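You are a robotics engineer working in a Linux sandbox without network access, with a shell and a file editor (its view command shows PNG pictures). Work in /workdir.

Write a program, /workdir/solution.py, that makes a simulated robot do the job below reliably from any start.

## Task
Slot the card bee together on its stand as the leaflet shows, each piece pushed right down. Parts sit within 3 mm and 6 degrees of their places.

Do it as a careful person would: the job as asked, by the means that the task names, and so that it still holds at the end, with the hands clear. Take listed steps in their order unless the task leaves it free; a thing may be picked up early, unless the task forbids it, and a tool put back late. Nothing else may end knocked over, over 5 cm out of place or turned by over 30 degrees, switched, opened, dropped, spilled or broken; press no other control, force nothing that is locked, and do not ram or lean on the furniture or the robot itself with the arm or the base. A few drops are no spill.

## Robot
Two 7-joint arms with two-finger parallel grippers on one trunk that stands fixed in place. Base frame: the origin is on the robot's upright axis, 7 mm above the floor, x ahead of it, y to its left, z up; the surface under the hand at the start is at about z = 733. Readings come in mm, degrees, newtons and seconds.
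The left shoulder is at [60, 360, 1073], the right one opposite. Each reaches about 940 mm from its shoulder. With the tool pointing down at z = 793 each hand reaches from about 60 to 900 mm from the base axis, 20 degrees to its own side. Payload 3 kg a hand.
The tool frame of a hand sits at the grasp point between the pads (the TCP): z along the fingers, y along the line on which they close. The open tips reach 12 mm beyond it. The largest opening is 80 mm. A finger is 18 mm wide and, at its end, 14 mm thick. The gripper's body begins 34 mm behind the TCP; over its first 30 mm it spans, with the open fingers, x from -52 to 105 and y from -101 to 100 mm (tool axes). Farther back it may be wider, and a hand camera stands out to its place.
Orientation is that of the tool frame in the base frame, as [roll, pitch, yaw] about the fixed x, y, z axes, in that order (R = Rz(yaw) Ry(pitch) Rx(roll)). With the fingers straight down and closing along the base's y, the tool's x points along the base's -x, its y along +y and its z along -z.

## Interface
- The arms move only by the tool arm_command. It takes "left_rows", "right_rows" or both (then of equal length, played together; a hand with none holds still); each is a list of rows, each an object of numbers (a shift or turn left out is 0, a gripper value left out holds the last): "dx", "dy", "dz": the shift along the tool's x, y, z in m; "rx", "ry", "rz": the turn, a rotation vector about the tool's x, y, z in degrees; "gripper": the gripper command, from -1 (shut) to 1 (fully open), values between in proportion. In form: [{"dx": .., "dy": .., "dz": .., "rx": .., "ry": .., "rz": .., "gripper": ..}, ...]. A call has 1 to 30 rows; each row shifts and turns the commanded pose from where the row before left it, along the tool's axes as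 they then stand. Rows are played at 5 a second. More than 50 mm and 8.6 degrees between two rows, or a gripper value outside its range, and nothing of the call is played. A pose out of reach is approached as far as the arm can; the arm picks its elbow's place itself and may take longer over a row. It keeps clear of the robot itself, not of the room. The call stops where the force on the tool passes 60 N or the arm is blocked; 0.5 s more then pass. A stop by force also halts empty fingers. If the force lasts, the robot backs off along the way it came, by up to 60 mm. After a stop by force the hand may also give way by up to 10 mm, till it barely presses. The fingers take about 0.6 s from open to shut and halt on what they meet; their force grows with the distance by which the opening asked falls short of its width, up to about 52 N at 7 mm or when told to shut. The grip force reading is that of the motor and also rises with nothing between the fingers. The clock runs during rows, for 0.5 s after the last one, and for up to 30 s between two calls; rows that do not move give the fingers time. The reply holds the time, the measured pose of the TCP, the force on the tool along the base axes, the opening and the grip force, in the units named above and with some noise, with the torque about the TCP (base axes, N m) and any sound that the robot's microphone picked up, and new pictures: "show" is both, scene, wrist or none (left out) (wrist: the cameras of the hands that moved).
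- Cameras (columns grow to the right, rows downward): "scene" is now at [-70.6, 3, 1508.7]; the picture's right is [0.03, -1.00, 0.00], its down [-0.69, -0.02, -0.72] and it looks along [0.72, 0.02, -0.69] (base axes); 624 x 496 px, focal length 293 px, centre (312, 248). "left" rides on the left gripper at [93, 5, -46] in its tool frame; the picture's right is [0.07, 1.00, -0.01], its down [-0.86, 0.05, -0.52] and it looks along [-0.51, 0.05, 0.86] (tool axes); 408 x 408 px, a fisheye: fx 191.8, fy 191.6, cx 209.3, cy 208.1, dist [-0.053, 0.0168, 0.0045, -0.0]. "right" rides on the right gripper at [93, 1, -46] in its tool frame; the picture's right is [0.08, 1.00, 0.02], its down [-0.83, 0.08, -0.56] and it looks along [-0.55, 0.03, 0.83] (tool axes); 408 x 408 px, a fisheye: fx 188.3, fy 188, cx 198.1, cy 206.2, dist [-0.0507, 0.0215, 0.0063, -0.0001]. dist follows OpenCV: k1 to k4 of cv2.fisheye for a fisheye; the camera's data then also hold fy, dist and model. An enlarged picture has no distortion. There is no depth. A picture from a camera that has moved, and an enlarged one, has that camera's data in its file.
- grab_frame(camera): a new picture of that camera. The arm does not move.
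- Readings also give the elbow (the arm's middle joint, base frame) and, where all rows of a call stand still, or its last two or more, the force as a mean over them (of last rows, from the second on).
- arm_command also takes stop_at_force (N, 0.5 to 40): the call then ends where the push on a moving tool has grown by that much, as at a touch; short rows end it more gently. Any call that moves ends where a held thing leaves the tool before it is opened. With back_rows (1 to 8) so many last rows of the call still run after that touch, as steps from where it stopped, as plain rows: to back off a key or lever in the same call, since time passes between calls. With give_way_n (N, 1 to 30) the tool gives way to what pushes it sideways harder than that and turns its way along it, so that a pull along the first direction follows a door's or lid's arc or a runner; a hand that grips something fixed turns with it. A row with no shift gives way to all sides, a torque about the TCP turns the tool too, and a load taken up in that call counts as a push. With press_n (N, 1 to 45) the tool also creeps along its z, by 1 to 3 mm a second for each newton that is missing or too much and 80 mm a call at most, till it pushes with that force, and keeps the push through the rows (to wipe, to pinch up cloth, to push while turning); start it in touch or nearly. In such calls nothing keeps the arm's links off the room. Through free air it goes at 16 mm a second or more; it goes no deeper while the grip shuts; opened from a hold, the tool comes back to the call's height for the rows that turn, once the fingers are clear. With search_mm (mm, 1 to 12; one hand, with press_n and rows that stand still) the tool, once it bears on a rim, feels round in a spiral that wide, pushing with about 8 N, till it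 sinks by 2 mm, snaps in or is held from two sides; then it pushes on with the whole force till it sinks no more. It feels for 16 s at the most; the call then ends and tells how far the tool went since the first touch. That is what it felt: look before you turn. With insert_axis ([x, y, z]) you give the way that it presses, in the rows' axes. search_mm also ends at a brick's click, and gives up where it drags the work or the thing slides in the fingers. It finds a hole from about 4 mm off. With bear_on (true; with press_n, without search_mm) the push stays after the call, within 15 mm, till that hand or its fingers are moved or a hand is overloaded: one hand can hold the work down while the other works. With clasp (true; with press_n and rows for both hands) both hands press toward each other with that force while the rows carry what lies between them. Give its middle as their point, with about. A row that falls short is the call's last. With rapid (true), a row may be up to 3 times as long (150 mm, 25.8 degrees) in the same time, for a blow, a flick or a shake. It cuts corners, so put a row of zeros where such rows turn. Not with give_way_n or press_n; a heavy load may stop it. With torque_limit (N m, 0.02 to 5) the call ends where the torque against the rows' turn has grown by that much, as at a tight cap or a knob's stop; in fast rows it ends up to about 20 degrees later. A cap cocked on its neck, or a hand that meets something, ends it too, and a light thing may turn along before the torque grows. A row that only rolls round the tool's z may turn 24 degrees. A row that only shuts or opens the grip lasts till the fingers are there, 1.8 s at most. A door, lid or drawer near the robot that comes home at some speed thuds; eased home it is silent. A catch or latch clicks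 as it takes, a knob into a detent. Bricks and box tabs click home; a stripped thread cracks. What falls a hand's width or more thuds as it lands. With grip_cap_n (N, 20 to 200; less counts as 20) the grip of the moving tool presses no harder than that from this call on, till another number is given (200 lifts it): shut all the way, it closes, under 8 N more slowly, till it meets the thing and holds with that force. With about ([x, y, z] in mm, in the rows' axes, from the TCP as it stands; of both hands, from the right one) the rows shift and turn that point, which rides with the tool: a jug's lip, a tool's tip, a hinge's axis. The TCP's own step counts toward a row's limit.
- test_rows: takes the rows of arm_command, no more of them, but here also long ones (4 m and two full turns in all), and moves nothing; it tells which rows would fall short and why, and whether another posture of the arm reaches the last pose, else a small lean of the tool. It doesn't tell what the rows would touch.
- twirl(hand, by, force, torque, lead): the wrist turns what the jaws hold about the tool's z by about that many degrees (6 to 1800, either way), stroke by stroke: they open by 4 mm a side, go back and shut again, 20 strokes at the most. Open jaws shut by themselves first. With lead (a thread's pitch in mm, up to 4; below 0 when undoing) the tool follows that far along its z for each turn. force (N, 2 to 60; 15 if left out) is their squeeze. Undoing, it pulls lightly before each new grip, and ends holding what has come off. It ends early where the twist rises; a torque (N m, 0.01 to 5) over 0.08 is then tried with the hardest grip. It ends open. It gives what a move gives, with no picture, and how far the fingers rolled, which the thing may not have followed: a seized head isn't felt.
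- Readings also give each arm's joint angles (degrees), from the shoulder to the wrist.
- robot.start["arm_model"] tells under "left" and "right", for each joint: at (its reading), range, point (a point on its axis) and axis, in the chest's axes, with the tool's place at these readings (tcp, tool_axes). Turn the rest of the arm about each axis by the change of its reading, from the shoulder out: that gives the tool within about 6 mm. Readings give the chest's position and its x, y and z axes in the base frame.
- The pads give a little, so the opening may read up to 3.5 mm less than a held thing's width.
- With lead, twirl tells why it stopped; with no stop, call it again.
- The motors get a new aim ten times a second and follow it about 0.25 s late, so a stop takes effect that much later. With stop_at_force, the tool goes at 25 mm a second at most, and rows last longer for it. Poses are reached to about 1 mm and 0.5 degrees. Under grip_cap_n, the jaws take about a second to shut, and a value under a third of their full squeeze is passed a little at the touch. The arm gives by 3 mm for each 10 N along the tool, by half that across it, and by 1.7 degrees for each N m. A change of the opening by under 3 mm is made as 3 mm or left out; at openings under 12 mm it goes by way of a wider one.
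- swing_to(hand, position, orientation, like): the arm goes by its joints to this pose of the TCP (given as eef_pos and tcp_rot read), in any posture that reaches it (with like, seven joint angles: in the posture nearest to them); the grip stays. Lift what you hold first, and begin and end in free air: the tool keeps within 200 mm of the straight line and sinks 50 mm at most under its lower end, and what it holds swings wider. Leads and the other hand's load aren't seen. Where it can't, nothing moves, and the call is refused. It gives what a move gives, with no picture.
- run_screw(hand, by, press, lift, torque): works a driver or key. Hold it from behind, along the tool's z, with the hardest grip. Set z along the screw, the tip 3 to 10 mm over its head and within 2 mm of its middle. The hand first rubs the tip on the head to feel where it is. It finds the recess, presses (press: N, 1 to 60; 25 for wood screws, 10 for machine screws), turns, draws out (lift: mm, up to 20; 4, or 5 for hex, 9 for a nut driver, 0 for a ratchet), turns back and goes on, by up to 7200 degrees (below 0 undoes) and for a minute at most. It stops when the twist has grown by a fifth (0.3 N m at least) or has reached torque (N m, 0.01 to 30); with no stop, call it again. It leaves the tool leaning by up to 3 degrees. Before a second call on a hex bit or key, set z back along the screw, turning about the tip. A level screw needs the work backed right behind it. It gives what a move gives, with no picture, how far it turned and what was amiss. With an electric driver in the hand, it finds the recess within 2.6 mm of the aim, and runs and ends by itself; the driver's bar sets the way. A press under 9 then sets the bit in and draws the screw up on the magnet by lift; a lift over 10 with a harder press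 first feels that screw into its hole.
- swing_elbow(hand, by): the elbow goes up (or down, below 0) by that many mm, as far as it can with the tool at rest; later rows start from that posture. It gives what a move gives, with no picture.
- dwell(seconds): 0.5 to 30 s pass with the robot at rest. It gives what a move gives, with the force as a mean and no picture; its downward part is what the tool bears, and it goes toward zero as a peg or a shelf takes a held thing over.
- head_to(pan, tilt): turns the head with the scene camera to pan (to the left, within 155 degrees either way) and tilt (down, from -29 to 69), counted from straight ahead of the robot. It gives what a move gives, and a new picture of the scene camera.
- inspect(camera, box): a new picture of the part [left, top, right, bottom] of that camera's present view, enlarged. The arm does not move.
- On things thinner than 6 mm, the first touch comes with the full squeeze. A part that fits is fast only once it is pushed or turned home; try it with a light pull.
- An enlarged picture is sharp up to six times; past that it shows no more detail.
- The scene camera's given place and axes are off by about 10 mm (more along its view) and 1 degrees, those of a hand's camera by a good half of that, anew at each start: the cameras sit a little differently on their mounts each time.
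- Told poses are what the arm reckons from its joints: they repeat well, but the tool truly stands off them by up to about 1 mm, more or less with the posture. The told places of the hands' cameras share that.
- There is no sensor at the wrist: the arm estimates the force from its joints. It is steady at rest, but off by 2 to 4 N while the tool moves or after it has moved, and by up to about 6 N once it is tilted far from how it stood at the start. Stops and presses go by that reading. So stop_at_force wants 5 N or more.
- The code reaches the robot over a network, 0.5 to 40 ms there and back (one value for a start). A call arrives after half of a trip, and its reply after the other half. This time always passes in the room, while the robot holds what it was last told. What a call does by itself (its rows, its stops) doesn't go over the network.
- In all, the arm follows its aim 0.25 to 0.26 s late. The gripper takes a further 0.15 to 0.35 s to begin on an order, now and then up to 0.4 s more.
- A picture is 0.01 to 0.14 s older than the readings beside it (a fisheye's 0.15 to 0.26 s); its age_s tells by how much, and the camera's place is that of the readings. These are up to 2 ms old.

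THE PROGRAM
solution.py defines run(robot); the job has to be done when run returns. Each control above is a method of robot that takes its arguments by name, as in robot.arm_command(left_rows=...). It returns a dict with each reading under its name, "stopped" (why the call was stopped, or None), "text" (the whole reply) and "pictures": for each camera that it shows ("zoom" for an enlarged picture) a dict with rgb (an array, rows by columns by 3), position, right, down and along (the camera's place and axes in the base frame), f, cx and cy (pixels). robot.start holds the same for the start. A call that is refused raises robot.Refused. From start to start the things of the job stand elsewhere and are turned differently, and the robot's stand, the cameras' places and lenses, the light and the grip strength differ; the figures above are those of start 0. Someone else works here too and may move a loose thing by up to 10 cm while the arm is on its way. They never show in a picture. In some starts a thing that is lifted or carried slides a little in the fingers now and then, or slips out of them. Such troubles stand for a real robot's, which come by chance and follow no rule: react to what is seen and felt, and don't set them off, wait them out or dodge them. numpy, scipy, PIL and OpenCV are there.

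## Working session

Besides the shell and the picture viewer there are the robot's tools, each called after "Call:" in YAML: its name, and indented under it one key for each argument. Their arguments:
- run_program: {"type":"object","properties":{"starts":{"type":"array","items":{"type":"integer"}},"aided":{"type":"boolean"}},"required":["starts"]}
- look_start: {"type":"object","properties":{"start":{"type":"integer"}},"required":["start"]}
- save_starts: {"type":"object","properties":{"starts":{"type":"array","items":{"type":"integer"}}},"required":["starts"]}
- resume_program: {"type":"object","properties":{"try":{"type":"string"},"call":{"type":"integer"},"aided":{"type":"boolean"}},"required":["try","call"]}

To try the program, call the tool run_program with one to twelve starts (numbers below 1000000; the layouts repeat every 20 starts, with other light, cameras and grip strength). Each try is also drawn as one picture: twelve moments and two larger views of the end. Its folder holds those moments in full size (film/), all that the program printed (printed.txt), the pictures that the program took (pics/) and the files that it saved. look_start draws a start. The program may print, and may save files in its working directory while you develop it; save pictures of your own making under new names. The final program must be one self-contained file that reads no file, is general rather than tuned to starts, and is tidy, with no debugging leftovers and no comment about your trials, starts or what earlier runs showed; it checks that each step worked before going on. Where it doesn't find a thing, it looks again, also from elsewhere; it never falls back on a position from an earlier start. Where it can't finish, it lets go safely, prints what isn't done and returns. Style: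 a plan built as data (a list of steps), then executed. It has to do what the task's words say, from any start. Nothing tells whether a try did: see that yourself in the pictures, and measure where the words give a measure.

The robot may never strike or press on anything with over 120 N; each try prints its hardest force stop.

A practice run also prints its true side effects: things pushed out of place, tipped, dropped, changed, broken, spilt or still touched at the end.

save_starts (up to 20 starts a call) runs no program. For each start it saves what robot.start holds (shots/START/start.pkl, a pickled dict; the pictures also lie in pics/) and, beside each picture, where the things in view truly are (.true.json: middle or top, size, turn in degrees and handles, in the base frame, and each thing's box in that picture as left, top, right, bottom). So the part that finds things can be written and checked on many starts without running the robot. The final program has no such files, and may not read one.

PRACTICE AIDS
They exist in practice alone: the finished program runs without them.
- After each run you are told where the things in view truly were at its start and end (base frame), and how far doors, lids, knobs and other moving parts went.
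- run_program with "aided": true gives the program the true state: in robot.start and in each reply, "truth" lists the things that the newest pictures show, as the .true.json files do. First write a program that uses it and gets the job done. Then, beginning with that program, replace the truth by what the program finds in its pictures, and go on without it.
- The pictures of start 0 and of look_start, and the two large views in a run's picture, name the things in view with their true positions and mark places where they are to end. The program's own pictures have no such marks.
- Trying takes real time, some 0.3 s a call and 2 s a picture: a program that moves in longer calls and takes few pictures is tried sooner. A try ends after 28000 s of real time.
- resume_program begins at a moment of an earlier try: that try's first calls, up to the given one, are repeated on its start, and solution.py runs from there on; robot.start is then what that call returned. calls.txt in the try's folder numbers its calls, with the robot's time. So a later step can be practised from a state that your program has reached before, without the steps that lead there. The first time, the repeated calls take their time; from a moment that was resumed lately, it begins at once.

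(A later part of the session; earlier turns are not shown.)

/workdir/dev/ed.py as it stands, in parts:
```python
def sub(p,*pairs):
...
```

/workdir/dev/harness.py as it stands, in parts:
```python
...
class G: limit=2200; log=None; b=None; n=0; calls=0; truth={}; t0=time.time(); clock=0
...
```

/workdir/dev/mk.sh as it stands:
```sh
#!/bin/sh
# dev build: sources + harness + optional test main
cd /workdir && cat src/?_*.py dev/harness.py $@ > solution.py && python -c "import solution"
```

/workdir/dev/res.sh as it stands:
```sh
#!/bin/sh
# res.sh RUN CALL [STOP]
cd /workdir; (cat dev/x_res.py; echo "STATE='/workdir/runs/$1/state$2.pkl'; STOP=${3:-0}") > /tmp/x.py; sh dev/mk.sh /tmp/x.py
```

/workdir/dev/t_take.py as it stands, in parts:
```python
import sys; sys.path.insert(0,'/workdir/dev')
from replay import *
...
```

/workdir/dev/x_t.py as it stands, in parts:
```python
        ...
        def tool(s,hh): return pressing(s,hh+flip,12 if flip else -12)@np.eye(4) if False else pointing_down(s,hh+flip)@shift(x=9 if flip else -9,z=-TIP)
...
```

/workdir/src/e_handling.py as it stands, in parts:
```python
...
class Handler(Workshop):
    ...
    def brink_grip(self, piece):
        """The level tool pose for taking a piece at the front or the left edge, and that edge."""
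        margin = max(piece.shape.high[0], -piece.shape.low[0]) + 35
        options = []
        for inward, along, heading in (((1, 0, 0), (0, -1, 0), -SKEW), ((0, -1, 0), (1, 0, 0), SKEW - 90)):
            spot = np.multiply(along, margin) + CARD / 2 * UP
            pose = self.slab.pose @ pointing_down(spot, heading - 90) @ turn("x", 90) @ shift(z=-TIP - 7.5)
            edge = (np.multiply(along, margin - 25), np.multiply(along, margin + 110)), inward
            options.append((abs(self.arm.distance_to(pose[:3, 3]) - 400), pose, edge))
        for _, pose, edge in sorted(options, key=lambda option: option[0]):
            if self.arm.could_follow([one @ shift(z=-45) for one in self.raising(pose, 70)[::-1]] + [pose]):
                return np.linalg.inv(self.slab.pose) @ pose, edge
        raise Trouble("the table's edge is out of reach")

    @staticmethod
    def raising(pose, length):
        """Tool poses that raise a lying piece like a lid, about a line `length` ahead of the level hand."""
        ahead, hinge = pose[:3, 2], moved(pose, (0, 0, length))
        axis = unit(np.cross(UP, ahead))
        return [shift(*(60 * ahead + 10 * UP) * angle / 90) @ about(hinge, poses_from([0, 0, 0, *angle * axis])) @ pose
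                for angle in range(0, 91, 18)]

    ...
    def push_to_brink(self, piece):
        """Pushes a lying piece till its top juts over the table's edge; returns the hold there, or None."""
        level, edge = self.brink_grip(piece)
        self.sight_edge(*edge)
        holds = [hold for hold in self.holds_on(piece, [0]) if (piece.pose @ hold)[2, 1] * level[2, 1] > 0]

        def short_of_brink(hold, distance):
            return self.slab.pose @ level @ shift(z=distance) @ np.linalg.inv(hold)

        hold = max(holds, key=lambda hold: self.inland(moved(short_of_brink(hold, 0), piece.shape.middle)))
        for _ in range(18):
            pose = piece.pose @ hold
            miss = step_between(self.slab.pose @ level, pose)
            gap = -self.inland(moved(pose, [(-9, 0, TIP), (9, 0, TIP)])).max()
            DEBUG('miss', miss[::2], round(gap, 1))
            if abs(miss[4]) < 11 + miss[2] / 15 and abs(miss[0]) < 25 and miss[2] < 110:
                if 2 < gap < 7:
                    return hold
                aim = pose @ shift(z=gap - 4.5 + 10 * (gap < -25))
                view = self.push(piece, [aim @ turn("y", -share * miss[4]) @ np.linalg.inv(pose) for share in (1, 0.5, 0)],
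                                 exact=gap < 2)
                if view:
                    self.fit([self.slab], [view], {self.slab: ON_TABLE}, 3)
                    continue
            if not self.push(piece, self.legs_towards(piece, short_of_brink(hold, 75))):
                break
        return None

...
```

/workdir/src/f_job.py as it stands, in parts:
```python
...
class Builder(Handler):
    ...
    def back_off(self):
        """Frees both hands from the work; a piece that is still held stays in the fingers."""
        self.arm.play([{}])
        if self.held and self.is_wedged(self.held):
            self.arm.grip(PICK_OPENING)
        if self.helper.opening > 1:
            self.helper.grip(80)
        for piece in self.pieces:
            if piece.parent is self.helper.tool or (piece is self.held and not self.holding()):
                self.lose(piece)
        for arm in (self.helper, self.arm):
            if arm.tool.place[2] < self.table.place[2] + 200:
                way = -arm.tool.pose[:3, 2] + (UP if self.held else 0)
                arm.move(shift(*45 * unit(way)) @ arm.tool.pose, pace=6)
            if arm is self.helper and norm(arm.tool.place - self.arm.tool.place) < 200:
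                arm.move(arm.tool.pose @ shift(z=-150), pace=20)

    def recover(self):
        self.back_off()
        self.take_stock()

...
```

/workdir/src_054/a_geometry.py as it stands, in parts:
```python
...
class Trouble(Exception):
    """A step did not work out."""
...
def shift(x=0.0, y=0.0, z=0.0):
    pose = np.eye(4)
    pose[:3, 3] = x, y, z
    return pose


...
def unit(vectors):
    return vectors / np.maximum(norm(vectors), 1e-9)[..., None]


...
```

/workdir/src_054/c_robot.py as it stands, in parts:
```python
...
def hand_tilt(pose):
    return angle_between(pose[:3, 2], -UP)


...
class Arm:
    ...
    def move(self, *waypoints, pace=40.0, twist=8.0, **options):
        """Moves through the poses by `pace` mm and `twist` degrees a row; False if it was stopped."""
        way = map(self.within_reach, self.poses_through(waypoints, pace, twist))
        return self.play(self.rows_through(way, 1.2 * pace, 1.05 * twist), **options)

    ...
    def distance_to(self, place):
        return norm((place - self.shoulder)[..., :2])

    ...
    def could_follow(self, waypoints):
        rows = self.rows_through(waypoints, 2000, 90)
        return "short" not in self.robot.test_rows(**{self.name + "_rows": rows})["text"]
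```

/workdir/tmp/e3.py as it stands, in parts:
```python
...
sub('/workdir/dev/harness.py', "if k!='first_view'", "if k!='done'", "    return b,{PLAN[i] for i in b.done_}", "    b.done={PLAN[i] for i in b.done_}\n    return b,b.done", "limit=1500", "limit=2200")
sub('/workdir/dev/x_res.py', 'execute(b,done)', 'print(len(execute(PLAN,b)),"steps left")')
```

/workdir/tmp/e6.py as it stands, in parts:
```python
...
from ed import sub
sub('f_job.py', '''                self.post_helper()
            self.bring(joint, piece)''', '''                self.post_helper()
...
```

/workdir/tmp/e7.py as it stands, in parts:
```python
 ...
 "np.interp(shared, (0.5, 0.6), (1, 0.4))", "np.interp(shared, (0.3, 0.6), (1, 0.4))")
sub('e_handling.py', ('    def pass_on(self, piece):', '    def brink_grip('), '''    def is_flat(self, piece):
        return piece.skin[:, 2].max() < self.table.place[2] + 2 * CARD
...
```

```bash
cd /workdir; export OMP_NUM_THREADS=1; sh dev/res.sh 054_start809 266 7; cat dev/x_res.py; cat dev/lg.sh
```

```text
def MAIN(robot):
    b,done=LOAD(robot,STATE)
    if not hasattr(b,'rack_home'):
        d=b.__dict__.pop('rack_drawn',np.zeros(3)); b.rack_home=b.rack.local[:3,3]-d; b.stand_set=True; b.searched=[]
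    if STOP: del PLAN[STOP:]
    G.limit=800; b.recover()
    print(len(execute(PLAN,b)),"steps left")
#!/bin/sh
# brief log: lg.sh RUN [from-call] [to-call]
grep -vE "sight \[|seated|home |take |  bee |route|changed by|straighten|odds|=====.*[^)]$| post " /workdir/runs/$1/log.txt | awk -F'|' -v a=${2:-0} -v b=${3:-99999} '$1>=a && $1<=b' | sed 's/; the commanded pose[^[]*/ /; s/stops so far: [0-9]*, the hardest at//; s/  */ /g; s/\.0,/,/g' | cut -c1-180
```

Call:
resume_program:
  try: "054_start809"
  call: 266

```text
start 809: the program ran to its end; ended at 1224 s after 338 calls; force stops 0; side effects: none; picture: runs/055_start809/film.png
truly, at the start (base frame, mm): bee stand middle [597.0, -219.0, 763.0], turned -88.0 degrees; card bee body middle [749.0, 76.0, 798.0], turned -99.0 degrees; small black card disc middle [608.0, 200.0, 779.0], turned -101.0 degrees; yellow card disc middle [598.0, 102.0, 786.0], turned 81.0 degrees; large black card disc middle [598.0, 133.0, 789.0], turned 71.0 degrees; yellow card disc middle [585.0, 16.0, 786.0], turned 81.0 degrees; small black card disc middle [598.0, 46.0, 779.0], turned 94.0 degrees; card wing middle [702.0, 156.0, 795.0], turned -99.0 degrees; card wing middle [689.0, 74.0, 795.0], turned -99.0 degrees; card feeler piece middle [648.0, -36.0, 785.0], turned -99.0 degrees; bee parts rack middle [656.0, 79.0, 759.0], turned -99.0 degrees; bee leaflet middle [897.0, -155.0, 880.0], turned -102.0 degrees
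truly, at the end (base frame, mm): bee stand middle [441.0, -230.0, 763.0], turned -65.0 degrees; card bee body middle [440.0, -230.0, 804.0], turned -65.0 degrees; small black card disc middle [608.0, 200.0, 779.0], turned -101.0 degrees; yellow card disc middle [455.0, -262.0, 822.0], turned -65.0 degrees; large black card disc middle [445.0, -241.0, 823.0], turned 115.0 degrees; yellow card disc middle [436.0, -220.0, 822.0], turned 115.0 degrees; small black card disc middle [598.0, 46.0, 779.0], turned 94.0 degrees; card wing middle [702.0, 156.0, 795.0], turned -99.0 degrees; card wing middle [689.0, 74.0, 795.0], turned -99.0 degrees; card feeler piece middle [648.0, -36.0, 785.0], turned -99.0 degrees; bee parts rack middle [656.0, 79.0, 759.0], turned -99.0 degrees
0 steps left
```

```bash
cd /workdir; sh dev/lg.sh 055_start809 | head -80; sh dev/res.sh 054_start804 124 4
```

```text
18|12s refind stand [ 440.7 -230.4 747.1] [0.91, 0.93, 0.95, 0.94] [d001]
28|22s refind rack [654.9 79.8 747. ] [0.89, 0.81, 0.85, 0.84, 0.92, 0.94] [d002]
42|44s seek yellow disc [ 384. -128. 759.] [ 386.3 -130.4 748.6] [-0.01, -0, 1.0] 0.8564109206199646 [d003]
52|52s edge (1, 0, 0) [-0.2 0.2 0. 0. 0. 0.1] [d005]
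52|52s miss [723.1 395. 12.8] -120.5
54|175s slide yellow disc 3 0 12 22 [10.4 28.1]
60|192s stroke left [ 375.3 -118.1 764.8] -20 12 6 -1.5 [ 1. 1. -2.3] [ 0.9 -1.3 7.1]
77|206s refind stand [ 440.6 -230.4 747.1] [0.9, 0.91, 0.95, 0.93] [d006]
87|215s refind rack [654.9 79.6 747. ] [0.9, 0.82, 0.86, 0.83, 0.95, 0.9] [d007]
101|237s seek yellow disc [ 392. -112. 751.] [ 396.7 -103.7 748.6] [-0.01, -0, 1.0] 0.8535659909248352 [d008]
106|242s edge (1, 0, 0) [-0. -0.1 0. 0. 0. 0. ] [d009]
106|242s miss [694.3 392.6 13. ] -128.1
108|307s push yellow disc [ 396.7 -103.7 749.5] [ 351.7 -103.7 749.5] 35
119|322s stroke right [429.6 -85.6 761.5] -150 0 49 -1.8 [ 0.4 -0.7 0.4] [ 0.9 0.3 -1.6]
125|326s lying [-11.3 -5. -16.1] 0.96 [d010]
125|332s push yellow disc [ 355.9 -115.8 749.5] [369.8 -73. 749.5] -35
136|344s stroke right [ 329.2 -128.3 761.5] 24 0 59 -1.9 [ 0.5 -0.2 0.1] [-0.2 0.6 -1.7]
142|347s lying [-1.4 7.8 -9.7] 0.91 [d011]
142|355s push yellow disc [362. -71.5 749.5] [398.4 -45.1 749.5] -35
153|366s stroke right [328.8 -75.8 761.5] 6 0 53 -1.8 [ 0.3 -0.1 -0.4] [-0.2 -0.7 -3.1]
159|370s lying [ -0.1 0. -22.3] 0.91 [d012]
159|370s push yellow disc [397.8 -45.6 749.5] [363.8 103.8 749.5] 0
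169|384s stroke right [380.7 -72.1 761.5] -126 0 58 -1.9 [-0.4 0.3 -0.1] [-0.2 0.8 -2.7]
175|388s lying [-8.4 1.5 -2.5] 0.78 [d013]
188|400s refind stand [ 440.7 -230.6 747.1] [0.86, 0.93, 0.95, 0.9] [d014]
199|410s refind rack [655.3 79.6 747. ] [0.9, 0.82, 0.84, 0.81, 0.94, 0.89] [d015]
213|432s seek yellow disc [360. 96. 751.] [358.2 97.1 750.2] [-0, 0, 1.0] 0.840842068195343 [d016]
219|438s edge (1, 0, 0) [ 0.2 -0.1 0. 0. 0. 0. ] [d017]
219|438s miss [538.5 273.1 -2.6] -68.3
219|439s push yellow disc [358.2 97.1 749.5] [488.2 322.3 749.5] -3
232|459s stroke left [338.5 66.4 761.5] 54 0 51 -2.4 [-0.8 -0.5 0.3] [3. 0.1 0.2]
238|464s lying [ 0.9 -0.3 -0.4] 0.81 [d018]
238|464s miss [277.2 291.1 -0.4] -174.7
238|464s push yellow disc [488.9 323. 749.5] [461.7 581.6 749.5] 0
250|482s stroke left [475.4 288. 761.5] 66 0 51 -2.6 [ 0. -0.2 0.1] [2. 0.6 0. ]
256|487s lying [-0.8 0.5 -3.1] 0.8 [d019]
256|487s miss [ 59. 153.7 -3.5] -120.0
256|487s push yellow disc [460.8 581. 749.5] [416. 666.6 749.5] -2
265|498s stroke left [485.4 559.7 761.5] 138 0 59 -2.6 [ 0.1 -0.5 -0.2] [ 1.7 0.4 -1.3]
271|502s lying [-0.2 -0.3 -6.2] 0.87 [d020]
271|502s miss [ 4.1 77.6 -7.9] -66.8
271|502s push yellow disc [416.1 666.1 749.5] [358.2 680.8 749.5] -8
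279|510s stroke left [453.5 657.4 761.5] 168 0 51 -2.5 [-0.5 -0. 0.1] [ 2.4 0.5 -1.3]
285|513s lying [-0.1 0.2 -2.3] 0.86 [d021]
285|513s miss [13.8 16.9 -2.1] -7.1
285|513s push yellow disc [358. 680.7 749.5] [347.5 684.2 749.5] -2
293|519s stroke left [391.8 669.9 761.5] 162 0 55 -2.7 [0.3 0.1 0.5] [ 2. 0.8 -0.8]
299|522s lying [-0.3 0.4 -0.5] 0.85 [d022]
299|522s miss [14.7 5.5 -0.4] 3.9
329|565s sink [ 0.8 0.1 2.2 0.1 -0. 0.3]
338|572s END k 0.969 z 748.0 slab [341.7 758.6 748. ] -5.8 cpu 243
```

Call:
resume_program:
  try: "054_start804"
  call: 124

```text
start 804: the program ran to its end; ended at 1708 s after 801 calls; force stops 0; side effects: none; picture: runs/056_start804/film.png
truly, at the start (base frame, mm): bee stand middle [653.0, -367.0, 753.0], turned -61.0 degrees; card bee body middle [825.0, -108.0, 789.0], turned -105.0 degrees; small black card disc middle [663.0, 2.0, 770.0], turned 84.0 degrees; yellow card disc middle [654.0, -88.0, 777.0], turned 84.0 degrees; large black card disc middle [656.0, -34.0, 781.0], turned 83.0 degrees; yellow card disc middle [645.0, -179.0, 777.0], turned 84.0 degrees; small black card disc middle [649.0, -134.0, 770.0], turned -95.0 degrees; card wing middle [758.0, -27.0, 786.0], turned -96.0 degrees; card wing middle [750.0, -113.0, 786.0], turned -96.0 degrees; card feeler piece middle [709.0, -244.0, 776.0], turned 65.0 degrees
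truly, at the end (base frame, mm): bee stand middle [481.0, -191.0, 753.0], turned -65.0 degrees; card bee body middle [394.0, 418.0, 738.0], turned -117.0 degrees; small black card disc middle [643.0, 262.0, 770.0], turned 77.0 degrees; yellow card disc middle [622.0, 173.0, 777.0], turned 76.0 degrees; large black card disc middle [631.0, 226.0, 781.0], turned 75.0 degrees; yellow card disc middle [601.0, 85.0, 777.0], turned 77.0 degrees; small black card disc middle [611.0, 129.0, 770.0], turned -103.0 degrees; card wing middle [733.0, 219.0, 786.0], turned -104.0 degrees; card wing middle [717.0, 135.0, 786.0], turned -104.0 degrees; card feeler piece middle [695.0, 429.0, 738.0], turned -27.0 degrees
body into the stand: the body is not alone between the fingers
body into the stand: the left arm did not get to its aim
body into the stand: the left arm did not get to its aim
body into the stand: the body is not alone between the fingers
body into the stand: the left arm did not get to its aim
body into the stand: the body is not alone between the fingers
body into the stand: the left arm did not get to its aim
body into the stand: the body is not alone between the fingers
body into the stand: the left arm did not get to its aim
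body into the stand: call limit
body into the stand: call limit
body into the stand: call limit
1 steps left
```

```bash
cd /workdir; sh dev/lg.sh 056_start804 | grep -v -E "refind|stroke" | head -150
```

```text
45|49s seek body [680. -64. 740.9] [654.9 -85.8 743.1] [-0, -0.04, 1.0] 0.8262816667556763 [d003]
57|70s seek feeler piece [624. 0. 740.9] [604.7 -2.2 745.6] [-0.03, -0.15, 0.99] 0.8067573308944702 [d004]
62|83s slide body -1.8 1.0 -20 47 [-81.7 19.5]
109|149s seek body [608. -80. 740.9] [ 590.8 -111.8 741.8] [0.01, -0.03, 1.0] 0.7988675236701965 [d008]
120|170s seek feeler piece [536. -40. 740.9] [527.5 -45.3 737.8] [-0.01, 0.02, 1.0] 0.8466858863830566 [d009]
125|176s edge (1, 0, 0) [-7. 0.2 0. 0. 0. 0.7] [d010]
125|176s miss [ 422.7 472.6 -101.4] -291.8
125|178s push body [ 590.8 -111.8 739.4] [613.3 -72.8 739.4] 35
142|197s lying [ -4.4 15.2 -12.6] 0.88 [d011]
142|197s miss [ 379.7 490.7 -123.8] -318.8
182|244s seek body [624. -48. 740.9] [614.5 -82.9 742.4] [0.02, -0.02, 1.0] 0.8076000213623047 [d014]
195|265s seek feeler piece [544. -32. 740.9] [533.8 -42.9 740.4] [-0.01, 0, 1.0] 0.8986704349517822 [d015]
195|273s slide body -1.8 1.0 42 15 [-1. 36.]
242|332s seek body [640. -24. 740.9] [623.8 -51.6 741.1] [0.01, -0.01, 1.0] 0.8108928799629211 [d018]
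254|353s seek feeler piece [568. 8. 740.9] [555. -0.2 738.5] [-0.01, 0, 1.0] 0.8537668585777283 [d019]
259|359s edge (1, 0, 0) [ 0.2 0.2 0. 0. 0. -0. ] [d020]
259|359s miss [ 352.9 477.3 -106.3] -319.2
259|361s push body [623.8 -51.6 739.4] [587.4 -78. 739.4] 35
276|380s lying [ 2.8 10.5 -6.6] 0.88 [d021]
276|380s miss [ 384.3 475.9 -134.7] -300.6
316|428s seek body [592. -48. 740.9] [594.3 -83.1 742. ] [0.02, -0.02, 1.0] 0.7928663492202759 [d024]
327|446s seek feeler piece [528. -48. 740.9] [516.7 -53.8 739.2] [-0.01, -0.01, 1.0] 0.7346238493919373 [d025]
327|446s push feeler piece [516.7 -53.8 739.4] [435.7 5. 739.4] -35
344|465s lying [ 0.6 7. -3.3] 0.91 [d026]
344|465s push feeler piece [428.8 4.3 739.4] [406.3 43.2 739.4] 0
358|477s lying [-0.5 -6.9 -0.9] 0.86 [d027]
358|477s push feeler piece [413.1 44.8 739.4] [443.3 78.2 739.4] 0
372|489s lying [ 6.9 1.4 -12.2] 0.77 [d028]
372|489s push feeler piece [442.6 75. 739.4] [469.8 333.6 739.4] -35
390|510s lying [ 1.4 7.9 -3.7] 0.79 [d029]
390|510s push feeler piece [463.8 338.7 739.4] [477.7 381.5 739.4] 0
404|521s lying [ 0.8 7. -1.1] 0.8 [d030]
404|522s push feeler piece [472.5 386.2 739.4] [698.2 431.2 739.4] 35
422|542s lying [ 6.2 1.7 -10.8] 0.87 [d031]
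427|545s edge (1, 0, 0) [ 0.3 0.2 0. 0. 0. -0.1] [d032]
427|545s miss [ 383.3 475.8 -134.4] -300.9
427|546s push body [594.3 -83.1 739.4] [ 571.8 -122. 739.4] -100
451|575s lying [-8.4 -9.8 14.2] 0.9 [d033]
451|575s miss [429.9 431.8 -48.6] -255.3
451|575s push body [ 575.1 -111.9 739.4] [461.4 14.4 739.4] 0
468|594s lying [ 2.5 -10.9 7.3] 0.9 [d034]
468|594s miss [365. 283.7 -55.9] -138.4
468|595s push body [469.7 15.8 739.4] [442.5 274.4 739.4] -56
487|620s lying [ 2.9 -10.7 6.4] 0.86 [d035]
487|620s miss [131.3 132.4 -6.4] -75.0
487|620s push body [449. 268.6 739.4] [456.5 408.3 739.4] -3
504|640s lying [ 2.9 -11. 6.8] 0.88 [d036]
504|640s miss [ 6.7 85.5 -10. ] -73.1
504|640s push body [463.4 402.9 739.4] [398.2 417.1 739.4] -10
519|654s lying [-6. -0.3 -0.6] 0.89 [d037]
519|654s miss [12.7 20.2 0.7] -10.8
519|654s push body [401.3 422.2 739.4] [387.9 429.6 739.4] 1
533|664s lying [ 0.2 -0.9 -0.3] 0.89 [d038]
533|664s miss [12.4 6.1 0.3] 2.5
537|669s ! arm_command {} left hand out of reach, approached as far as the arm can: row 19 (row 19: the arm would meet the robot's body; short by 12.0 mm and 5.0 degrees) left join
538|669s ! arm_command {} left hand out of reach, approached as far as the arm can: row 2 (row 2: the arm would meet the robot's body; short by 3.0 mm and 2.0 degrees) left joints 
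539|670s ! arm_command {} left hand out of reach, approached as far as the arm can: row 1 (row 1: the arm would meet the robot's body; short by 5.0 mm and 2.0 degrees) left joints 
540|670s ! arm_command {} left hand out of reach, approached as far as the arm can: row 1 (row 1: the arm would meet the robot's body; short by 5.0 mm and 2.0 degrees) left joints 
541|670s ! arm_command {} left hand out of reach, approached as far as the arm can: row 1 (row 1: the arm would meet the robot's body; short by 5.0 mm and 2.0 degrees) left joints 
542|671s ! arm_command {'stop_at_force': 10} left hand out of reach, approached as far as the arm can: row 1 (row 1: the arm would meet the robot's body; short by 5.0 mm and 0.0 de
543|671s grip 0.0
544|672s TROUBLE the body is not alone between the fingers
544|672s ===== body into the stand (recover)
546|672s ! arm_command {} left hand out of reach, approached as far as the arm can: row 2 (row 2: the arm would meet the robot's body; short by 6.0 mm and 0.0 degrees) left joints 
547|673s ! arm_command {} left hand out of reach, approached as far as the arm can: row 5 (row 5: joint 4 at its end (1 is at the shoulder); short by 38.0 mm and 0.0 degrees) left 
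547|673s TROUBLE the left arm did not get to its aim
547|673s ===== body into the stand (recover)
550|675s ! arm_command {} left hand out of reach, approached as far as the arm can: row 1 (row 1: joint 4 at its end (1 is at the shoulder); short by 25.0 mm and 0.0 degrees) left 
550|675s TROUBLE the left arm did not get to its aim
550|675s ===== body into the stand (recover)
592|723s seek body [416. 408. 740.9] [388.4 428.2 740.1] [-0, 0, 1.0] 0.8801876902580261 [d041]
603|741s seek feeler piece [704. 424. 740.9] [696.1 427.9 739.9] [0, 0, 1.0] 0.8646944165229797 [d042]
613|750s edge (1, 0, 0) [ 0.8 0.1 0. 0. 0. -0.1] [d044]
613|750s miss [13.4 5.7 0.2] 3.1
617|756s ! arm_command {} left hand out of reach, approached as far as the arm can: row 19 (row 19: the arm would meet the robot's body; short by 10.0 mm and 4.0 degrees) left join
618|756s ! arm_command {} left hand out of reach, approached as far as the arm can: row 1 (row 1: the arm would meet the robot's body; short by 3.0 mm and 1.0 degrees) left joints 
619|757s ! arm_command {} left hand out of reach, approached as far as the arm can: row 1 (row 1: the arm would meet the robot's body; short by 3.0 mm and 1.0 degrees) left joints 
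620|757s ! arm_command {} left hand out of reach, approached as far as the arm can: row 1 (row 1: the arm would meet the robot's body; short by 3.0 mm and 1.0 degrees) left joints 
621|757s ! arm_command {} left hand out of reach, approached as far as the arm can: row 1 (row 1: the arm would meet the robot's body; short by 3.0 mm and 1.0 degrees) left joints 
622|758s ! arm_command {'stop_at_force': 10} left hand out of reach, approached as far as the arm can: row 1 (row 1: the arm would meet the robot's body; short by 5.0 mm and 0.0 de
623|758s grip 0.0
624|759s TROUBLE the body is not alone between the fingers
624|759s ===== body into the stand (recover)
626|759s ! arm_command {} left hand out of reach, approached as far as the arm can: row 2 (row 2: the arm would meet the robot's body; short by 6.0 mm and 0.0 degrees) left joints 
627|760s ! arm_command {} left hand out of reach, approached as far as the arm can: row 5 (row 5: joint 4 at its end (1 is at the shoulder); short by 38.0 mm and 0.0 degrees) left 
627|760s TROUBLE the left arm did not get to its aim
627|760s ===== body into the stand (recover)
630|763s ! arm_command {} left hand out of reach, approached as far as the arm can: row 1 (row 1: joint 4 at its end (1 is at the shoulder); short by 9.0 mm and 0.0 degrees) left j
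669|808s seek body [416. 408. 740.9] [388.3 428.3 740.1] [-0, 0, 1.0] 0.876683235168457 [d047]
680|825s seek feeler piece [704. 424. 740.9] [696. 427.8 740.2] [0, 0, 1.0] 0.7930030226707458 [d048]
690|833s edge (1, 0, 0) [0. 0.2 0. 0. 0. 0. ] [d050]
690|833s miss [13.6 5.6 0.3] 3.3
694|838s ! arm_command {} left hand out of reach, approached as far as the arm can: row 17 (row 17: the arm would meet the robot's body; short by 10.0 mm and 4.0 degrees) left join
695|839s ! arm_command {} left hand out of reach, approached as far as the arm can: row 1 (row 1: the arm would meet the robot's body; short by 5.0 mm and 2.0 degrees) left joints 
696|839s ! arm_command {} left hand out of reach, approached as far as the arm can: row 1 (row 1: the arm would meet the robot's body; short by 5.0 mm and 2.0 degrees) left joints 
697|839s ! arm_command {} left hand out of reach, approached as far as the arm can: row 1 (row 1: the arm would meet the robot's body; short by 5.0 mm and 2.0 degrees) left joints 
698|840s ! arm_command {} left hand out of reach, approached as far as the arm can: row 1 (row 1: the arm would meet the robot's body; short by 5.0 mm and 2.0 degrees) left joints 
699|840s ! arm_command {'stop_at_force': 10} left hand out of reach, approached as far as the arm can: row 1 (row 1: the arm would meet the robot's body; short by 4.0 mm and 0.0 de
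700|840s grip 0.0
701|841s TROUBLE the body is not alone between the fingers
701|841s ===== body into the stand (recover)
703|841s ! arm_command {} left hand out of reach, approached as far as the arm can: row 2 (row 2: the arm would meet the robot's body; short by 6.0 mm and 0.0 degrees) left joints 
704|842s ! arm_command {} left hand out of reach, approached as far as the arm can: row 5 (row 5: joint 4 at its end (1 is at the shoulder); short by 38.0 mm and 0.0 degrees) left 
704|842s TROUBLE the left arm did not get to its aim
704|842s ===== body into the stand (recover)
707|845s ! arm_command {} left hand out of reach, approached as far as the arm can: row 1 (row 1: joint 4 at its end (1 is at the shoulder); short by 10.0 mm and 0.0 degrees) left 
746|886s seek body [416. 408. 740.9] [388.5 428.3 740.2] [-0, 0, 1.0] 0.8723511695861816 [d053]
757|903s seek feeler piece [704. 424. 740.9] [696.6 428.3 740. ] [-0, -0, 1.0] 0.8311156630516052 [d054]
767|911s edge (1, 0, 0) [ 0.2 0.1 0. 0. 0. -0. ] [d056]
767|911s miss [13.7 5.6 0.3] 3.4
771|915s ! arm_command {} left hand out of reach, approached as far as the arm can: row 19 (row 19: the arm would meet the robot's body; short by 11.0 mm and 4.0 degrees) left join
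772|916s ! arm_command {} left hand out of reach, approached as far as the arm can: row 1 (row 1: the arm would meet the robot's body; short by 3.0 mm and 1.0 degrees) left joints 
773|916s ! arm_command {} left hand out of reach, approached as far as the arm can: row 1 (row 1: the arm would meet the robot's body; short by 3.0 mm and 1.0 degrees) left joints 
774|916s ! arm_command {} left hand out of reach, approached as far as the arm can: row 1 (row 1: the arm would meet the robot's body; short by 3.0 mm and 1.0 degrees) left joints 
775|916s ! arm_command {} left hand out of reach, approached as far as the arm can: row 1 (row 1: the arm would meet the robot's body; short by 3.0 mm and 1.0 degrees) left joints 
776|917s ! arm_command {'stop_at_force': 10} left hand out of reach, approached as far as the arm can: row 1 (row 1: the arm would meet the robot's body; short by 4.0 mm and 0.0 de
777|917s grip 0.0
778|918s TROUBLE the body is not alone between the fingers
778|918s ===== body into the stand (recover)
780|918s ! arm_command {} left hand out of reach, approached as far as the arm can: row 2 (row 2: the arm would meet the robot's body; short by 6.0 mm and 0.0 degrees) left joints 
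781|919s ! arm_command {} left hand out of reach, approached as far as the arm can: row 5 (row 5: joint 4 at its end (1 is at the shoulder); short by 38.0 mm and 0.0 degrees) left 
781|919s TROUBLE the left arm did not get to its aim
781|919s ===== body into the stand (recover)
784|921s ! arm_command {} left hand out of reach, approached as far as the arm can: row 1 (row 1: joint 4 at its end (1 is at the shoulder); short by 10.0 mm and 0.0 degrees) left 
801|935s TROUBLE Traceback (most recent call last):
801|935s ===== body into the stand (recover)
801|935s TROUBLE Traceback (most recent call last):
801|935s ===== body into the stand (recover)
801|935s TROUBLE Traceback (most recent call last):
801|935s END k 1.008 z 737.9 slab [394.8 589.4 737.9] -6.8 cpu 236
```

```bash
cd /workdir; awk -F'|' '$1>=533 && $1<=556' runs/056_start804/log.txt | cut -c1-600; sed -n 534,556p runs/056_start804/calls.txt | cut -c1-300; cat dev/harness.py
```

```text
533|664s lying [ 0.2 -0.9 -0.3] 0.89 [d038]
533|664s miss [12.4  6.1  0.3] 2.5
537|669s   ! arm_command {} left hand out of reach, approached as far as the arm can: row 19 (row 19: the arm would meet the robot's body; short by 12.0 mm and 5.0 degrees) left joints allow a turn about the tool's z of: [100.0, -220.0] [322.1, 453.7, 750.4] [-0.9, -1.1, -1.3] 24.3 [-94.8, 0.2, -117.0] [-71.7, 44.8, 4.8, 154.7, 87.7, 80.5, -109.4]
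538|669s   ! arm_command {} left hand out of reach, approached as far as the arm can: row 2 (row 2: the arm would meet the robot's body; short by 3.0 mm and 2.0 degrees) left joints allow a turn about the tool's z of: [100.0, 0.0] [322.1, 453.5, 750.2] [-0.8, -0.8, -1.6] 24.3 [-94.2, -0.1, -117.0] [-72.0, 45.3, 4.7, 154.4, 87.2, 81.0, -109.3]
539|670s   ! arm_command {} left hand out of reach, approached as far as the arm can: row 1 (row 1: the arm would meet the robot's body; short by 5.0 mm and 2.0 degrees) left joints allow a turn about the tool's z of: [100.0, 0.0] [322.1, 453.4, 750.3] [-0.7, -0.6, -1.7] 24.3 [-94.2, -0.1, -117.0] [-71.9, 45.3, 4.7, 154.4, 87.2, 81.0, -109.3]
540|670s   ! arm_command {} left hand out of reach, approached as far as the arm can: row 1 (row 1: the arm would meet the robot's body; short by 5.0 mm and 2.0 degrees) left joints allow a turn about the tool's z of: [100.0, 0.0] [322.1, 453.4, 750.2] [-0.7, -0.9, -1.5] 24.3 [-94.2, -0.1, -117.0] [-71.9, 45.3, 4.7, 154.4, 87.2, 81.0, -109.3]
541|670s   ! arm_command {} left hand out of reach, approached as far as the arm can: row 1 (row 1: the arm would meet the robot's body; short by 5.0 mm and 2.0 degrees) left joints allow a turn about the tool's z of: [100.0, 0.0] [322.1, 453.4, 750.2] [-0.7, -1.0, -1.4] 24.3 [-94.2, -0.1, -117.0] [-71.9, 45.3, 4.7, 154.4, 87.2, 81.0, -109.3]
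542|671s   ! arm_command {'stop_at_force': 10} left hand out of reach, approached as far as the arm can: row 1 (row 1: the arm would meet the robot's body; short by 5.0 mm and 0.0 degrees) left joints allow a turn about the tool's z of: [100.0, 0.0] [322.1, 453.4, 750.2] [-0.9, -1.0, -1.4] 24.3 [-94.2, -0.1, -117.0] [-71.9, 45.3, 4.7, 154.4, 87.2, 81.0, -109.3]
543|671s grip 0.0
544|672s TROUBLE the body is not alone between the fingers
544|672s ===== body into the stand (recover)
546|672s   ! arm_command {} left hand out of reach, approached as far as the arm can: row 2 (row 2: the arm would meet the robot's body; short by 6.0 mm and 0.0 degrees) left joints allow a turn about the tool's z of: [0.0, -20.0] [319.1, 454.8, 750.1] [-0.5, -1.1, -1.5] 24.0 [-94.2, -0.1, -117.0] [-72.1, 45.3, 4.3, 154.4, 86.7, 81.1, -109.3]
547|673s   ! arm_command {} left hand out of reach, approached as far as the arm can: row 5 (row 5: joint 4 at its end (1 is at the shoulder); short by 38.0 mm and 0.0 degrees) left joints allow a turn about the tool's z of: [120.0, -200.0] [319.5, 455.5, 897.5] [0.4, 0.3, -0.8] 24.0 [-94.5, -0.2, -116.9] [-54.2, 4.1, -11.8, 174.0, 87.0, 86.4, -87.8]
547|673s TROUBLE the left arm did not get to its aim
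547|673s ===== body into the stand (recover)
550|675s   ! arm_command {} left hand out of reach, approached as far as the arm can: row 1 (row 1: joint 4 at its end (1 is at the shoulder); short by 25.0 mm and 0.0 degrees) left joints allow a turn about the tool's z of: [120.0, -200.0] [280.6, 477.7, 912.0] [0.0, -0.1, -1.1] 24.0 [-94.1, 0.0, -117.4] [-60.2, 0.7, -18.8, 173.6, 73.3, 87.8, -84.6]
550|675s TROUBLE the left arm did not get to its aim
550|675s ===== body into the stand (recover)
554|679s straighten left [-100.5, -81.6, 76.8, 135.6, 74.7, 93.1, -57.2] [-8.7, -6.8, 0.8, 142.4, 0.0, 44.5, -7.8]
534 1059.7 s arm_command
535 1060.8 s arm_command
536 1064.0 s arm_command
537 1067.1 s arm_command
538 1070.2 s arm_command
539 1073.4 s arm_command
540 1074.5 s arm_command
541 1075.5 s arm_command
542 1076.6 s arm_command
543 1078.4 s arm_command
544 1079.5 s arm_command
545 1080.2 s arm_command
546 1080.3 s inspect
547 1080.5 s test_rows
548 1086.1 s arm_command
549 1087.2 s arm_command
550 1088.0 s arm_command
551 1088.0 s inspect
552 1090.8 s arm_command
553 1095.0 s arm_command
554 1096.7 s arm_command
555 1098.6 s arm_command
556 1103.1 s arm_command


# ======================= dev harness
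import pickle, time, traceback, os, copy
np.set_printoptions(precision=1, suppress=True, linewidth=200, legacy='1.25')
class G: limit=2200; log=None; b=None; n=0; calls=0; truth={}; t0=time.time(); clock=0
def _draw(view, things, sc):
    im=cv2.resize(view.lens['rgb'],None,fx=sc,fy=sc,interpolation=cv2.INTER_CUBIC)
    for p in things:
        m=match_edges(p,view,things+view.hands,0)
        ok=((np.abs(m.offsets)<np.maximum(1.3,.4*norm(m.gains))[:,None])*m.strengths).max(axis=1,initial=0)>0.2
        for (u,v),o in zip((view.pixels(m.points)+.5)*sc-.5,ok):
            cv2.circle(im,(int(u*16),int(v*16)),8,(0,255,255) if o else (255,0,255),-1,cv2.LINE_AA,4)
    return im
def DEBUG(*a, views=None, extra=()):
    if G.log is None: G.log=open('log.txt','w')
    if views:
        G.n+=1; a+=(f'[d{G.n:03d}]',)
        cv2.imwrite(f'd{G.n:03d}.jpg',np.hstack([_draw(v,G.b.with_things(list(extra)),700/v.extent[1])[:700] for v in views])[...,::-1])
    print(f'{G.calls}|{time.time()-G.t0:.0f}s',*a,file=G.log,flush=True)
def STEP(b,title,done,troubled):
    G.b=b; DEBUG('=====',title,'(recover)'*troubled); b.done_=[PLAN.index(x) for x in done]; SAVE(b)
def LOAD(robot,path):
    b=Builder.__new__(Builder); b.variety=np.random.default_rng(0); b.__dict__.update(_U(open(path,'rb')).load()); G.b=b
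    for a in b.arms: a.play([{}])
    b.done={PLAN[i] for i in b.done_}
    return b,b.done
class _P(pickle.Pickler):
    def persistent_id(s,o):
        if isinstance(o,Spy): return 'robot'
        if isinstance(o,(Shape,type)):
            for k,v in globals().items():
                if v is o and k!='Rotation': return k
class _U(pickle.Unpickler):
    def persistent_load(s,k): return G.robot if k=='robot' else PLAN[k][-1] if isinstance(k,int) else globals()[k]
def SAVE(b):
    d={k:v for k,v in b.__dict__.items() if k!='done'}
    _P(open(f'state{G.calls}.pkl','wb')).dump(d)
class Spy:
    def __init__(s,r): s.r=r; s.start=r.start; s.Refused=r.Refused
    def __getattr__(s,n):
        def f(**k):
            if G.calls>G.limit: raise SystemError('call limit')
            try: r=getattr(s.r,n)(**k)
            except s.Refused as e: DEBUG('REFUSED',n,e); raise
            finally: G.calls+=1
            x=[l for l in r['text'].split('\n') if not l.startswith(('right_','left_','chest','head','clock')) and 'of its own' not in l and 'stops so far' not in l and l.strip()[-1:]!='N']
            if (r.get('stopped') or 'heard' in r['text'] or 'short by' in r['text']) and n!='test_rows':
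                h='left' if 'left_rows' in k or k.get('hand')=='left' else 'right'
                DEBUG('  !',n,{a:b for a,b in k.items() if 'rows' not in a},' '.join(x)[:300],r.get(h+'_eef_pos'),r.get(h+'_ft_force'),r.get(h+'_grip_width'),*([r.get(h+'_tcp_rot'),r.get(h+'_joint angles')] if 'short by' in r['text'] else []))
            return r
        return f
_run=run
def run(robot):
    G.robot=Spy(robot); G.t0=time.time(); pickle.dump(robot.start,open('start.pkl','wb'))
    try: (MAIN if 'MAIN' in globals() else _run)(G.robot)
    except Exception: print(traceback.format_exc()[-120:]); DEBUG(traceback.format_exc())
    if G.b:
        SAVE(G.b); DEBUG('END k',round(G.b.size.value,3),'z',G.b.table.place[2].round(1),'slab',G.b.slab.place,heading_of(G.b.slab.pose[:,0]).round(1),'cpu',round(time.process_time()))

def TRUE(robot,name,near=None):
    T=robot.grab_frame(camera='scene')['truth']; T=T['things'] if isinstance(T,dict) else T
    T=[t for t in T if name in t['name']]
    t=min(T,key=lambda t:0 if near is None else norm(np.array(t['centre'])-near))
    return np.array([*t['centre'],t['yaw'],t['tilt']],float)
```

```bash
cd /workdir; grep -l "would meet the robot" runs/*/log.txt; grep -h "END k" runs/04[79]*/log.txt runs/05[14]*/log.txt | cut -c1-100 | head -50; grep -c "edge (0, -1" runs/*/log.txt | grep -v ":0"
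```

```text
runs/014_start0/log.txt
runs/023_start108/log.txt
runs/049_start618/log.txt
runs/056_start804/log.txt
398|780s END k 0.938 z 734.5 slab [244.7 688.5 734.5] 5.8 cpu 85
1299|2175s END k 0.957 z 740.5 slab [416.4 780.1 740.5] -5.3 cpu 512
1338|2675s END k 0.957 z 732.8 slab [228.  816.2 732.8] 2.6 cpu 771
404|753s END k 0.925 z 733.3 slab [178.  810.7 733.3] 3.2 cpu 84
492|883s END k 1.001 z 737.7 slab [422.6 806.9 737.7] -5.0 cpu 99
874|1965s END k 0.985 z 736.8 slab [266.8 702.2 736.8] 2.8 cpu 417
692|1315s END k 1.032 z 732.5 slab [339.9 769.8 732.5] -7.2 cpu 250
764|1370s END k 0.993 z 740.8 slab [177.1 772.5 740.8] 4.3 cpu 300
524|1010s END k 1.006 z 740.5 slab [260.  704.9 740.5] 3.2 cpu 125
466|912s END k 0.975 z 750.8 slab [360.3 776.1 750.8] -4.0 cpu 121
638|1176s END k 0.959 z 739.9 slab [413.  778.7 739.9] -5.3 cpu 161
503|1019s END k 1.01 z 737.8 slab [401.5 588.9 737.8] -7.5 cpu 130
482|973s END k 1.068 z 734.5 slab [260.4 639.9 734.5] -0.8 cpu 120
1281|2344s END k 0.927 z 736.0 slab [314.1 603.3 736. ] -5.2 cpu 608
868|1304s END k 0.969 z 748.8 slab [340.7 753.9 748.8] -6.0 cpu 226
472|938s END k 0.933 z 732.9 slab [362.2 755.9 732.9] -4.2 cpu 124
488|1087s END k 0.984 z 737.8 slab [275.4 705.6 737.8] 2.0 cpu 124
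1388|2278s END k 0.993 z 740.8 slab [178.  772.5 740.8] 4.0 cpu 483
553|1032s END k 1.004 z 740.3 slab [254.1 700.5 740.3] 3.7 cpu 132
500|929s END k 0.939 z 734.4 slab [247.7 688.8 734.4] 5.5 cpu 118
443|821s END k 0.962 z 732.6 slab [233.9 817.4 732.6] 2.2 cpu 107
432|822s END k 0.925 z 733.4 slab [178.  810.7 733.4] 3.2 cpu 107
799|1393s END k 1.0 z 737.9 slab [407.5 804.8 737.9] -4.1 cpu 188
468|873s END k 0.966 z 741.3 slab [262.2 725.7 741.3] -1.8 cpu 114
508|944s END k 1.055 z 741.8 slab [334.  653.7 741.8] -1.8 cpu 120
442|852s END k 0.934 z 734.3 slab [212.5 745.7 734.3] 1.5 cpu 108
492|929s END k 0.957 z 746.8 slab [283.7 662.4 746.8] 4.0 cpu 117
581|1039s END k 0.983 z 732.1 slab [202.1 774.1 732.1] 5.8 cpu 137
856|1406s END k 1.032 z 733.1 slab [425.4 761.5 733.1] -6.1 cpu 182
649|1318s END k 0.941 z 733.2 slab [241.4 684.8 733.2] 6.1 cpu 160
1360|2663s END k 0.959 z 740.1 slab [416.3 787.1 740.1] -5.4 cpu 414
2201|3982s END k 1.008 z 737.9 slab [394.9 590.5 737.9] -6.8 cpu 948
895|2052s END k 1.002 z 738.1 slab [407.4 804.2 738.1] -4.2 cpu 292
1385|3046s END k 1.066 z 734.6 slab [263.1 636.3 734.6] -0.1 cpu 640
807|3508s END k 0.969 z 748.0 slab [341.9 758.7 748. ] -5.9 cpu 1618
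2201|4568s END k 0.966 z 741.1 slab [255.1 724.8 741.1] -1.2 cpu 1383
699|1421s END k 0.935 z 733.5 slab [212.4 743.2 733.5] 1.7 cpu 172
859|1724s END k 0.986 z 731.9 slab [192.7 776.7 731.9] 6.6 cpu 221
669|1375s END k 1.005 z 740.6 slab [257.  702.7 740.6] 3.5 cpu 182
runs/019_start47/log.txt:2
runs/021_start108/log.txt:1
runs/024_start108/log.txt:2
runs/025_start108/log.txt:9
runs/030_start212/log.txt:2
runs/033_start414/log.txt:1
runs/039_start408/log.txt:1
runs/039_start414/log.txt:1
runs/047_start515/log.txt:1
runs/049_start608/log.txt:2
runs/054_start800/log.txt:1
runs/054_start807/log.txt:9
```

```bash
cd /workdir; cat dev/ed.py; cat > /tmp/e.py <<'EOF'
import sys; sys.path.insert(0,'/workdir/dev')
from ed import sub
sub('e_handling.py',
'''            options.append((abs(self.arm.distance_to(pose[:3, 3]) - 400), pose, edge))
        for _, pose, edge in sorted(options, key=lambda option: option[0]):
            if self.arm.could_follow([one @ shift(z=-45) for one in self.raising(pose, 70)[::-1]] + [pose]):
                return np.linalg.inv(self.slab.pose) @ pose, edge
        raise Trouble("the table's edge is out of reach")
''',
'''            if self.gets_level_to(pose):
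                leeway = sum(self.gets_level_to(pose @ shift(x=aside)) for aside in (-35, 35))
                options.append((1000 * leeway - abs(self.arm.distance_to(pose[:3, 3]) - 400), pose, edge))
        if not options:
            raise Trouble("the table's edge is out of reach")
        _, pose, edge = max(options, key=lambda option: option[0])
        return np.linalg.inv(self.slab.pose) @ pose, edge

    def gets_level_to(self, pose):
        return self.arm.could_follow([one @ shift(z=-45) for one in self.raising(pose, 70)[::-1]] + [pose])
''',
'''            if abs(miss[4]) < 11 + miss[2] / 15 and abs(miss[0]) < 25 and miss[2] < 110:
''',
'''            lined_up = abs(miss[4]) < 11 + miss[2] / 15 and abs(miss[0]) < 25 and miss[2] < 110
            if lined_up and (gap < 2 or self.gets_level_to(pose)):
''')
EOF
python /tmp/e.py; ls runs/056_start804/*.pkl; sed -n 660,672p runs/056_start804/calls.txt; sh dev/res.sh 056_start804 544 4
```

```text
def sub(p,*pairs):
    p='/workdir/src/'+p if '/' not in p else p
    s=open(p).read()
    for a,b in zip(pairs[::2],pairs[1::2]):
        if isinstance(a,tuple):
            i=s.index(a[0]); j=s.index(a[1],i) if a[1] else len(s); s=s[:i]+b+s[j:]
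        else:
            assert a in s,(p,a)
            s=s.replace(a,b)
    open(p,'w').write(s)
runs/056_start804/start.pkl
runs/056_start804/state544.pkl
runs/056_start804/state547.pkl
runs/056_start804/state550.pkl
runs/056_start804/state57.pkl
runs/056_start804/state603.pkl
runs/056_start804/state624.pkl
runs/056_start804/state627.pkl
runs/056_start804/state680.pkl
runs/056_start804/state701.pkl
runs/056_start804/state704.pkl
runs/056_start804/state757.pkl
runs/056_start804/state778.pkl
runs/056_start804/state781.pkl
runs/056_start804/state801.pkl
660 1280.6 s arm_command
661 1285.0 s arm_command
662 1285.9 s arm_command
663 1286.6 s arm_command
664 1287.4 s arm_command
665 1288.1 s arm_command
666 1288.9 s arm_command
667 1290.2 s arm_command
668 1291.4 s arm_command
669 1292.1 s arm_command
670 1293.1 s arm_command
671 1295.0 s arm_command
672 1295.8 s arm_command
```

Call:
resume_program:
  try: "056_start804"
  call: 668

```text
start 804: the program ran to its end; ended at 1297 s after 5 calls; force stops 0; side effects: none; picture: runs/057_start804/film.png
truly, at the start (base frame, mm): bee stand middle [653.0, -367.0, 753.0], turned -61.0 degrees; card bee body middle [825.0, -108.0, 789.0], turned -105.0 degrees; small black card disc middle [663.0, 2.0, 770.0], turned 84.0 degrees; yellow card disc middle [654.0, -88.0, 777.0], turned 84.0 degrees; large black card disc middle [656.0, -34.0, 781.0], turned 83.0 degrees; yellow card disc middle [645.0, -179.0, 777.0], turned 84.0 degrees; small black card disc middle [649.0, -134.0, 770.0], turned -95.0 degrees; card wing middle [758.0, -27.0, 786.0], turned -96.0 degrees; card wing middle [750.0, -113.0, 786.0], turned -96.0 degrees; card feeler piece middle [709.0, -244.0, 776.0], turned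 65.0 degrees
truly, at the end (base frame, mm): bee stand middle [481.0, -191.0, 753.0], turned -65.0 degrees; card bee body middle [394.0, 418.0, 738.0], turned -117.0 degrees; small black card disc middle [643.0, 262.0, 770.0], turned 77.0 degrees; yellow card disc middle [622.0, 173.0, 777.0], turned 76.0 degrees; large black card disc middle [631.0, 226.0, 781.0], turned 75.0 degrees; yellow card disc middle [601.0, 85.0, 777.0], turned 77.0 degrees; small black card disc middle [611.0, 129.0, 770.0], turned -103.0 degrees; card wing middle [733.0, 219.0, 786.0], turned -104.0 degrees; card wing middle [717.0, 135.0, 786.0], turned -104.0 degrees; card feeler piece middle [695.0, 429.0, 738.0], turned -27.0 degrees
    raise Trouble(f"the {arm.name} arm did not get to its aim")
<run_path>.Trouble: the left arm did not get to its aim
```

```bash
cd /workdir; sh dev/lg.sh 057_start804 | grep -v -E "refind" | head -100
```

```text
4|1s ! arm_command {} left hand out of reach, approached as far as the arm can: row 2 (row 2: the arm would meet the robot's body; short by 6.0 mm and 0.0 degrees) left joints allo
5|2s ! arm_command {} left hand out of reach, approached as far as the arm can: row 5 (row 5: joint 4 at its end (1 is at the shoulder); short by 38.0 mm and 0.0 degrees) left join
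5|2s Traceback (most recent call last):
5|2s END k 1.008 z 737.9 slab [393.7 589. 737.9] -6.7 cpu 1
```

```bash
cd /workdir; cat > /tmp/e.py <<'EOF'
import sys; sys.path.insert(0,'/workdir/dev')
from ed import sub
sub('f_job.py',
'''                arm.move(shift(*45 * unit(way)) @ arm.tool.pose, pace=6)
''',
'''                arm.move(shift(*45 * unit(way)) @ arm.tool.pose, pace=6)
            if hand_tilt(arm.tool.pose) > 70:
                arm.move(*self.raising(arm.tool.pose, 120), pace=20, twist=6)
''')
sub('/workdir/dev/x_res.py','''    G.limit=800; b.recover()
''','''    G.limit=800
    for _ in range(3):
        try: b.recover(); break
        except Trouble as t: print(t)
''')
EOF
python /tmp/e.py; sh dev/res.sh 056_start804 544 4
```

```text
(no output)
```

Call:
resume_program:
  try: "056_start804"
  call: 668

```text
start 804: the program ran to its end; ended at 1567 s after 176 calls; force stops 0; side effects: none; picture: runs/058_start804/film.png
truly, at the start (base frame, mm): bee stand middle [653.0, -367.0, 753.0], turned -61.0 degrees; card bee body middle [825.0, -108.0, 789.0], turned -105.0 degrees; small black card disc middle [663.0, 2.0, 770.0], turned 84.0 degrees; yellow card disc middle [654.0, -88.0, 777.0], turned 84.0 degrees; large black card disc middle [656.0, -34.0, 781.0], turned 83.0 degrees; yellow card disc middle [645.0, -179.0, 777.0], turned 84.0 degrees; small black card disc middle [649.0, -134.0, 770.0], turned -95.0 degrees; card wing middle [758.0, -27.0, 786.0], turned -96.0 degrees; card wing middle [750.0, -113.0, 786.0], turned -96.0 degrees; card feeler piece middle [709.0, -244.0, 776.0], turned 65.0 degrees
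truly, at the end (base frame, mm): bee stand middle [480.0, -191.0, 753.0], turned -65.0 degrees; card bee body middle [480.0, -190.0, 795.0], turned -65.0 degrees; small black card disc middle [643.0, 262.0, 770.0], turned 77.0 degrees; yellow card disc middle [622.0, 173.0, 777.0], turned 76.0 degrees; large black card disc middle [631.0, 226.0, 781.0], turned 75.0 degrees; yellow card disc middle [601.0, 85.0, 777.0], turned 77.0 degrees; small black card disc middle [611.0, 129.0, 770.0], turned -103.0 degrees; card wing middle [733.0, 219.0, 786.0], turned -104.0 degrees; card wing middle [717.0, 135.0, 786.0], turned -104.0 degrees
0 steps left
```

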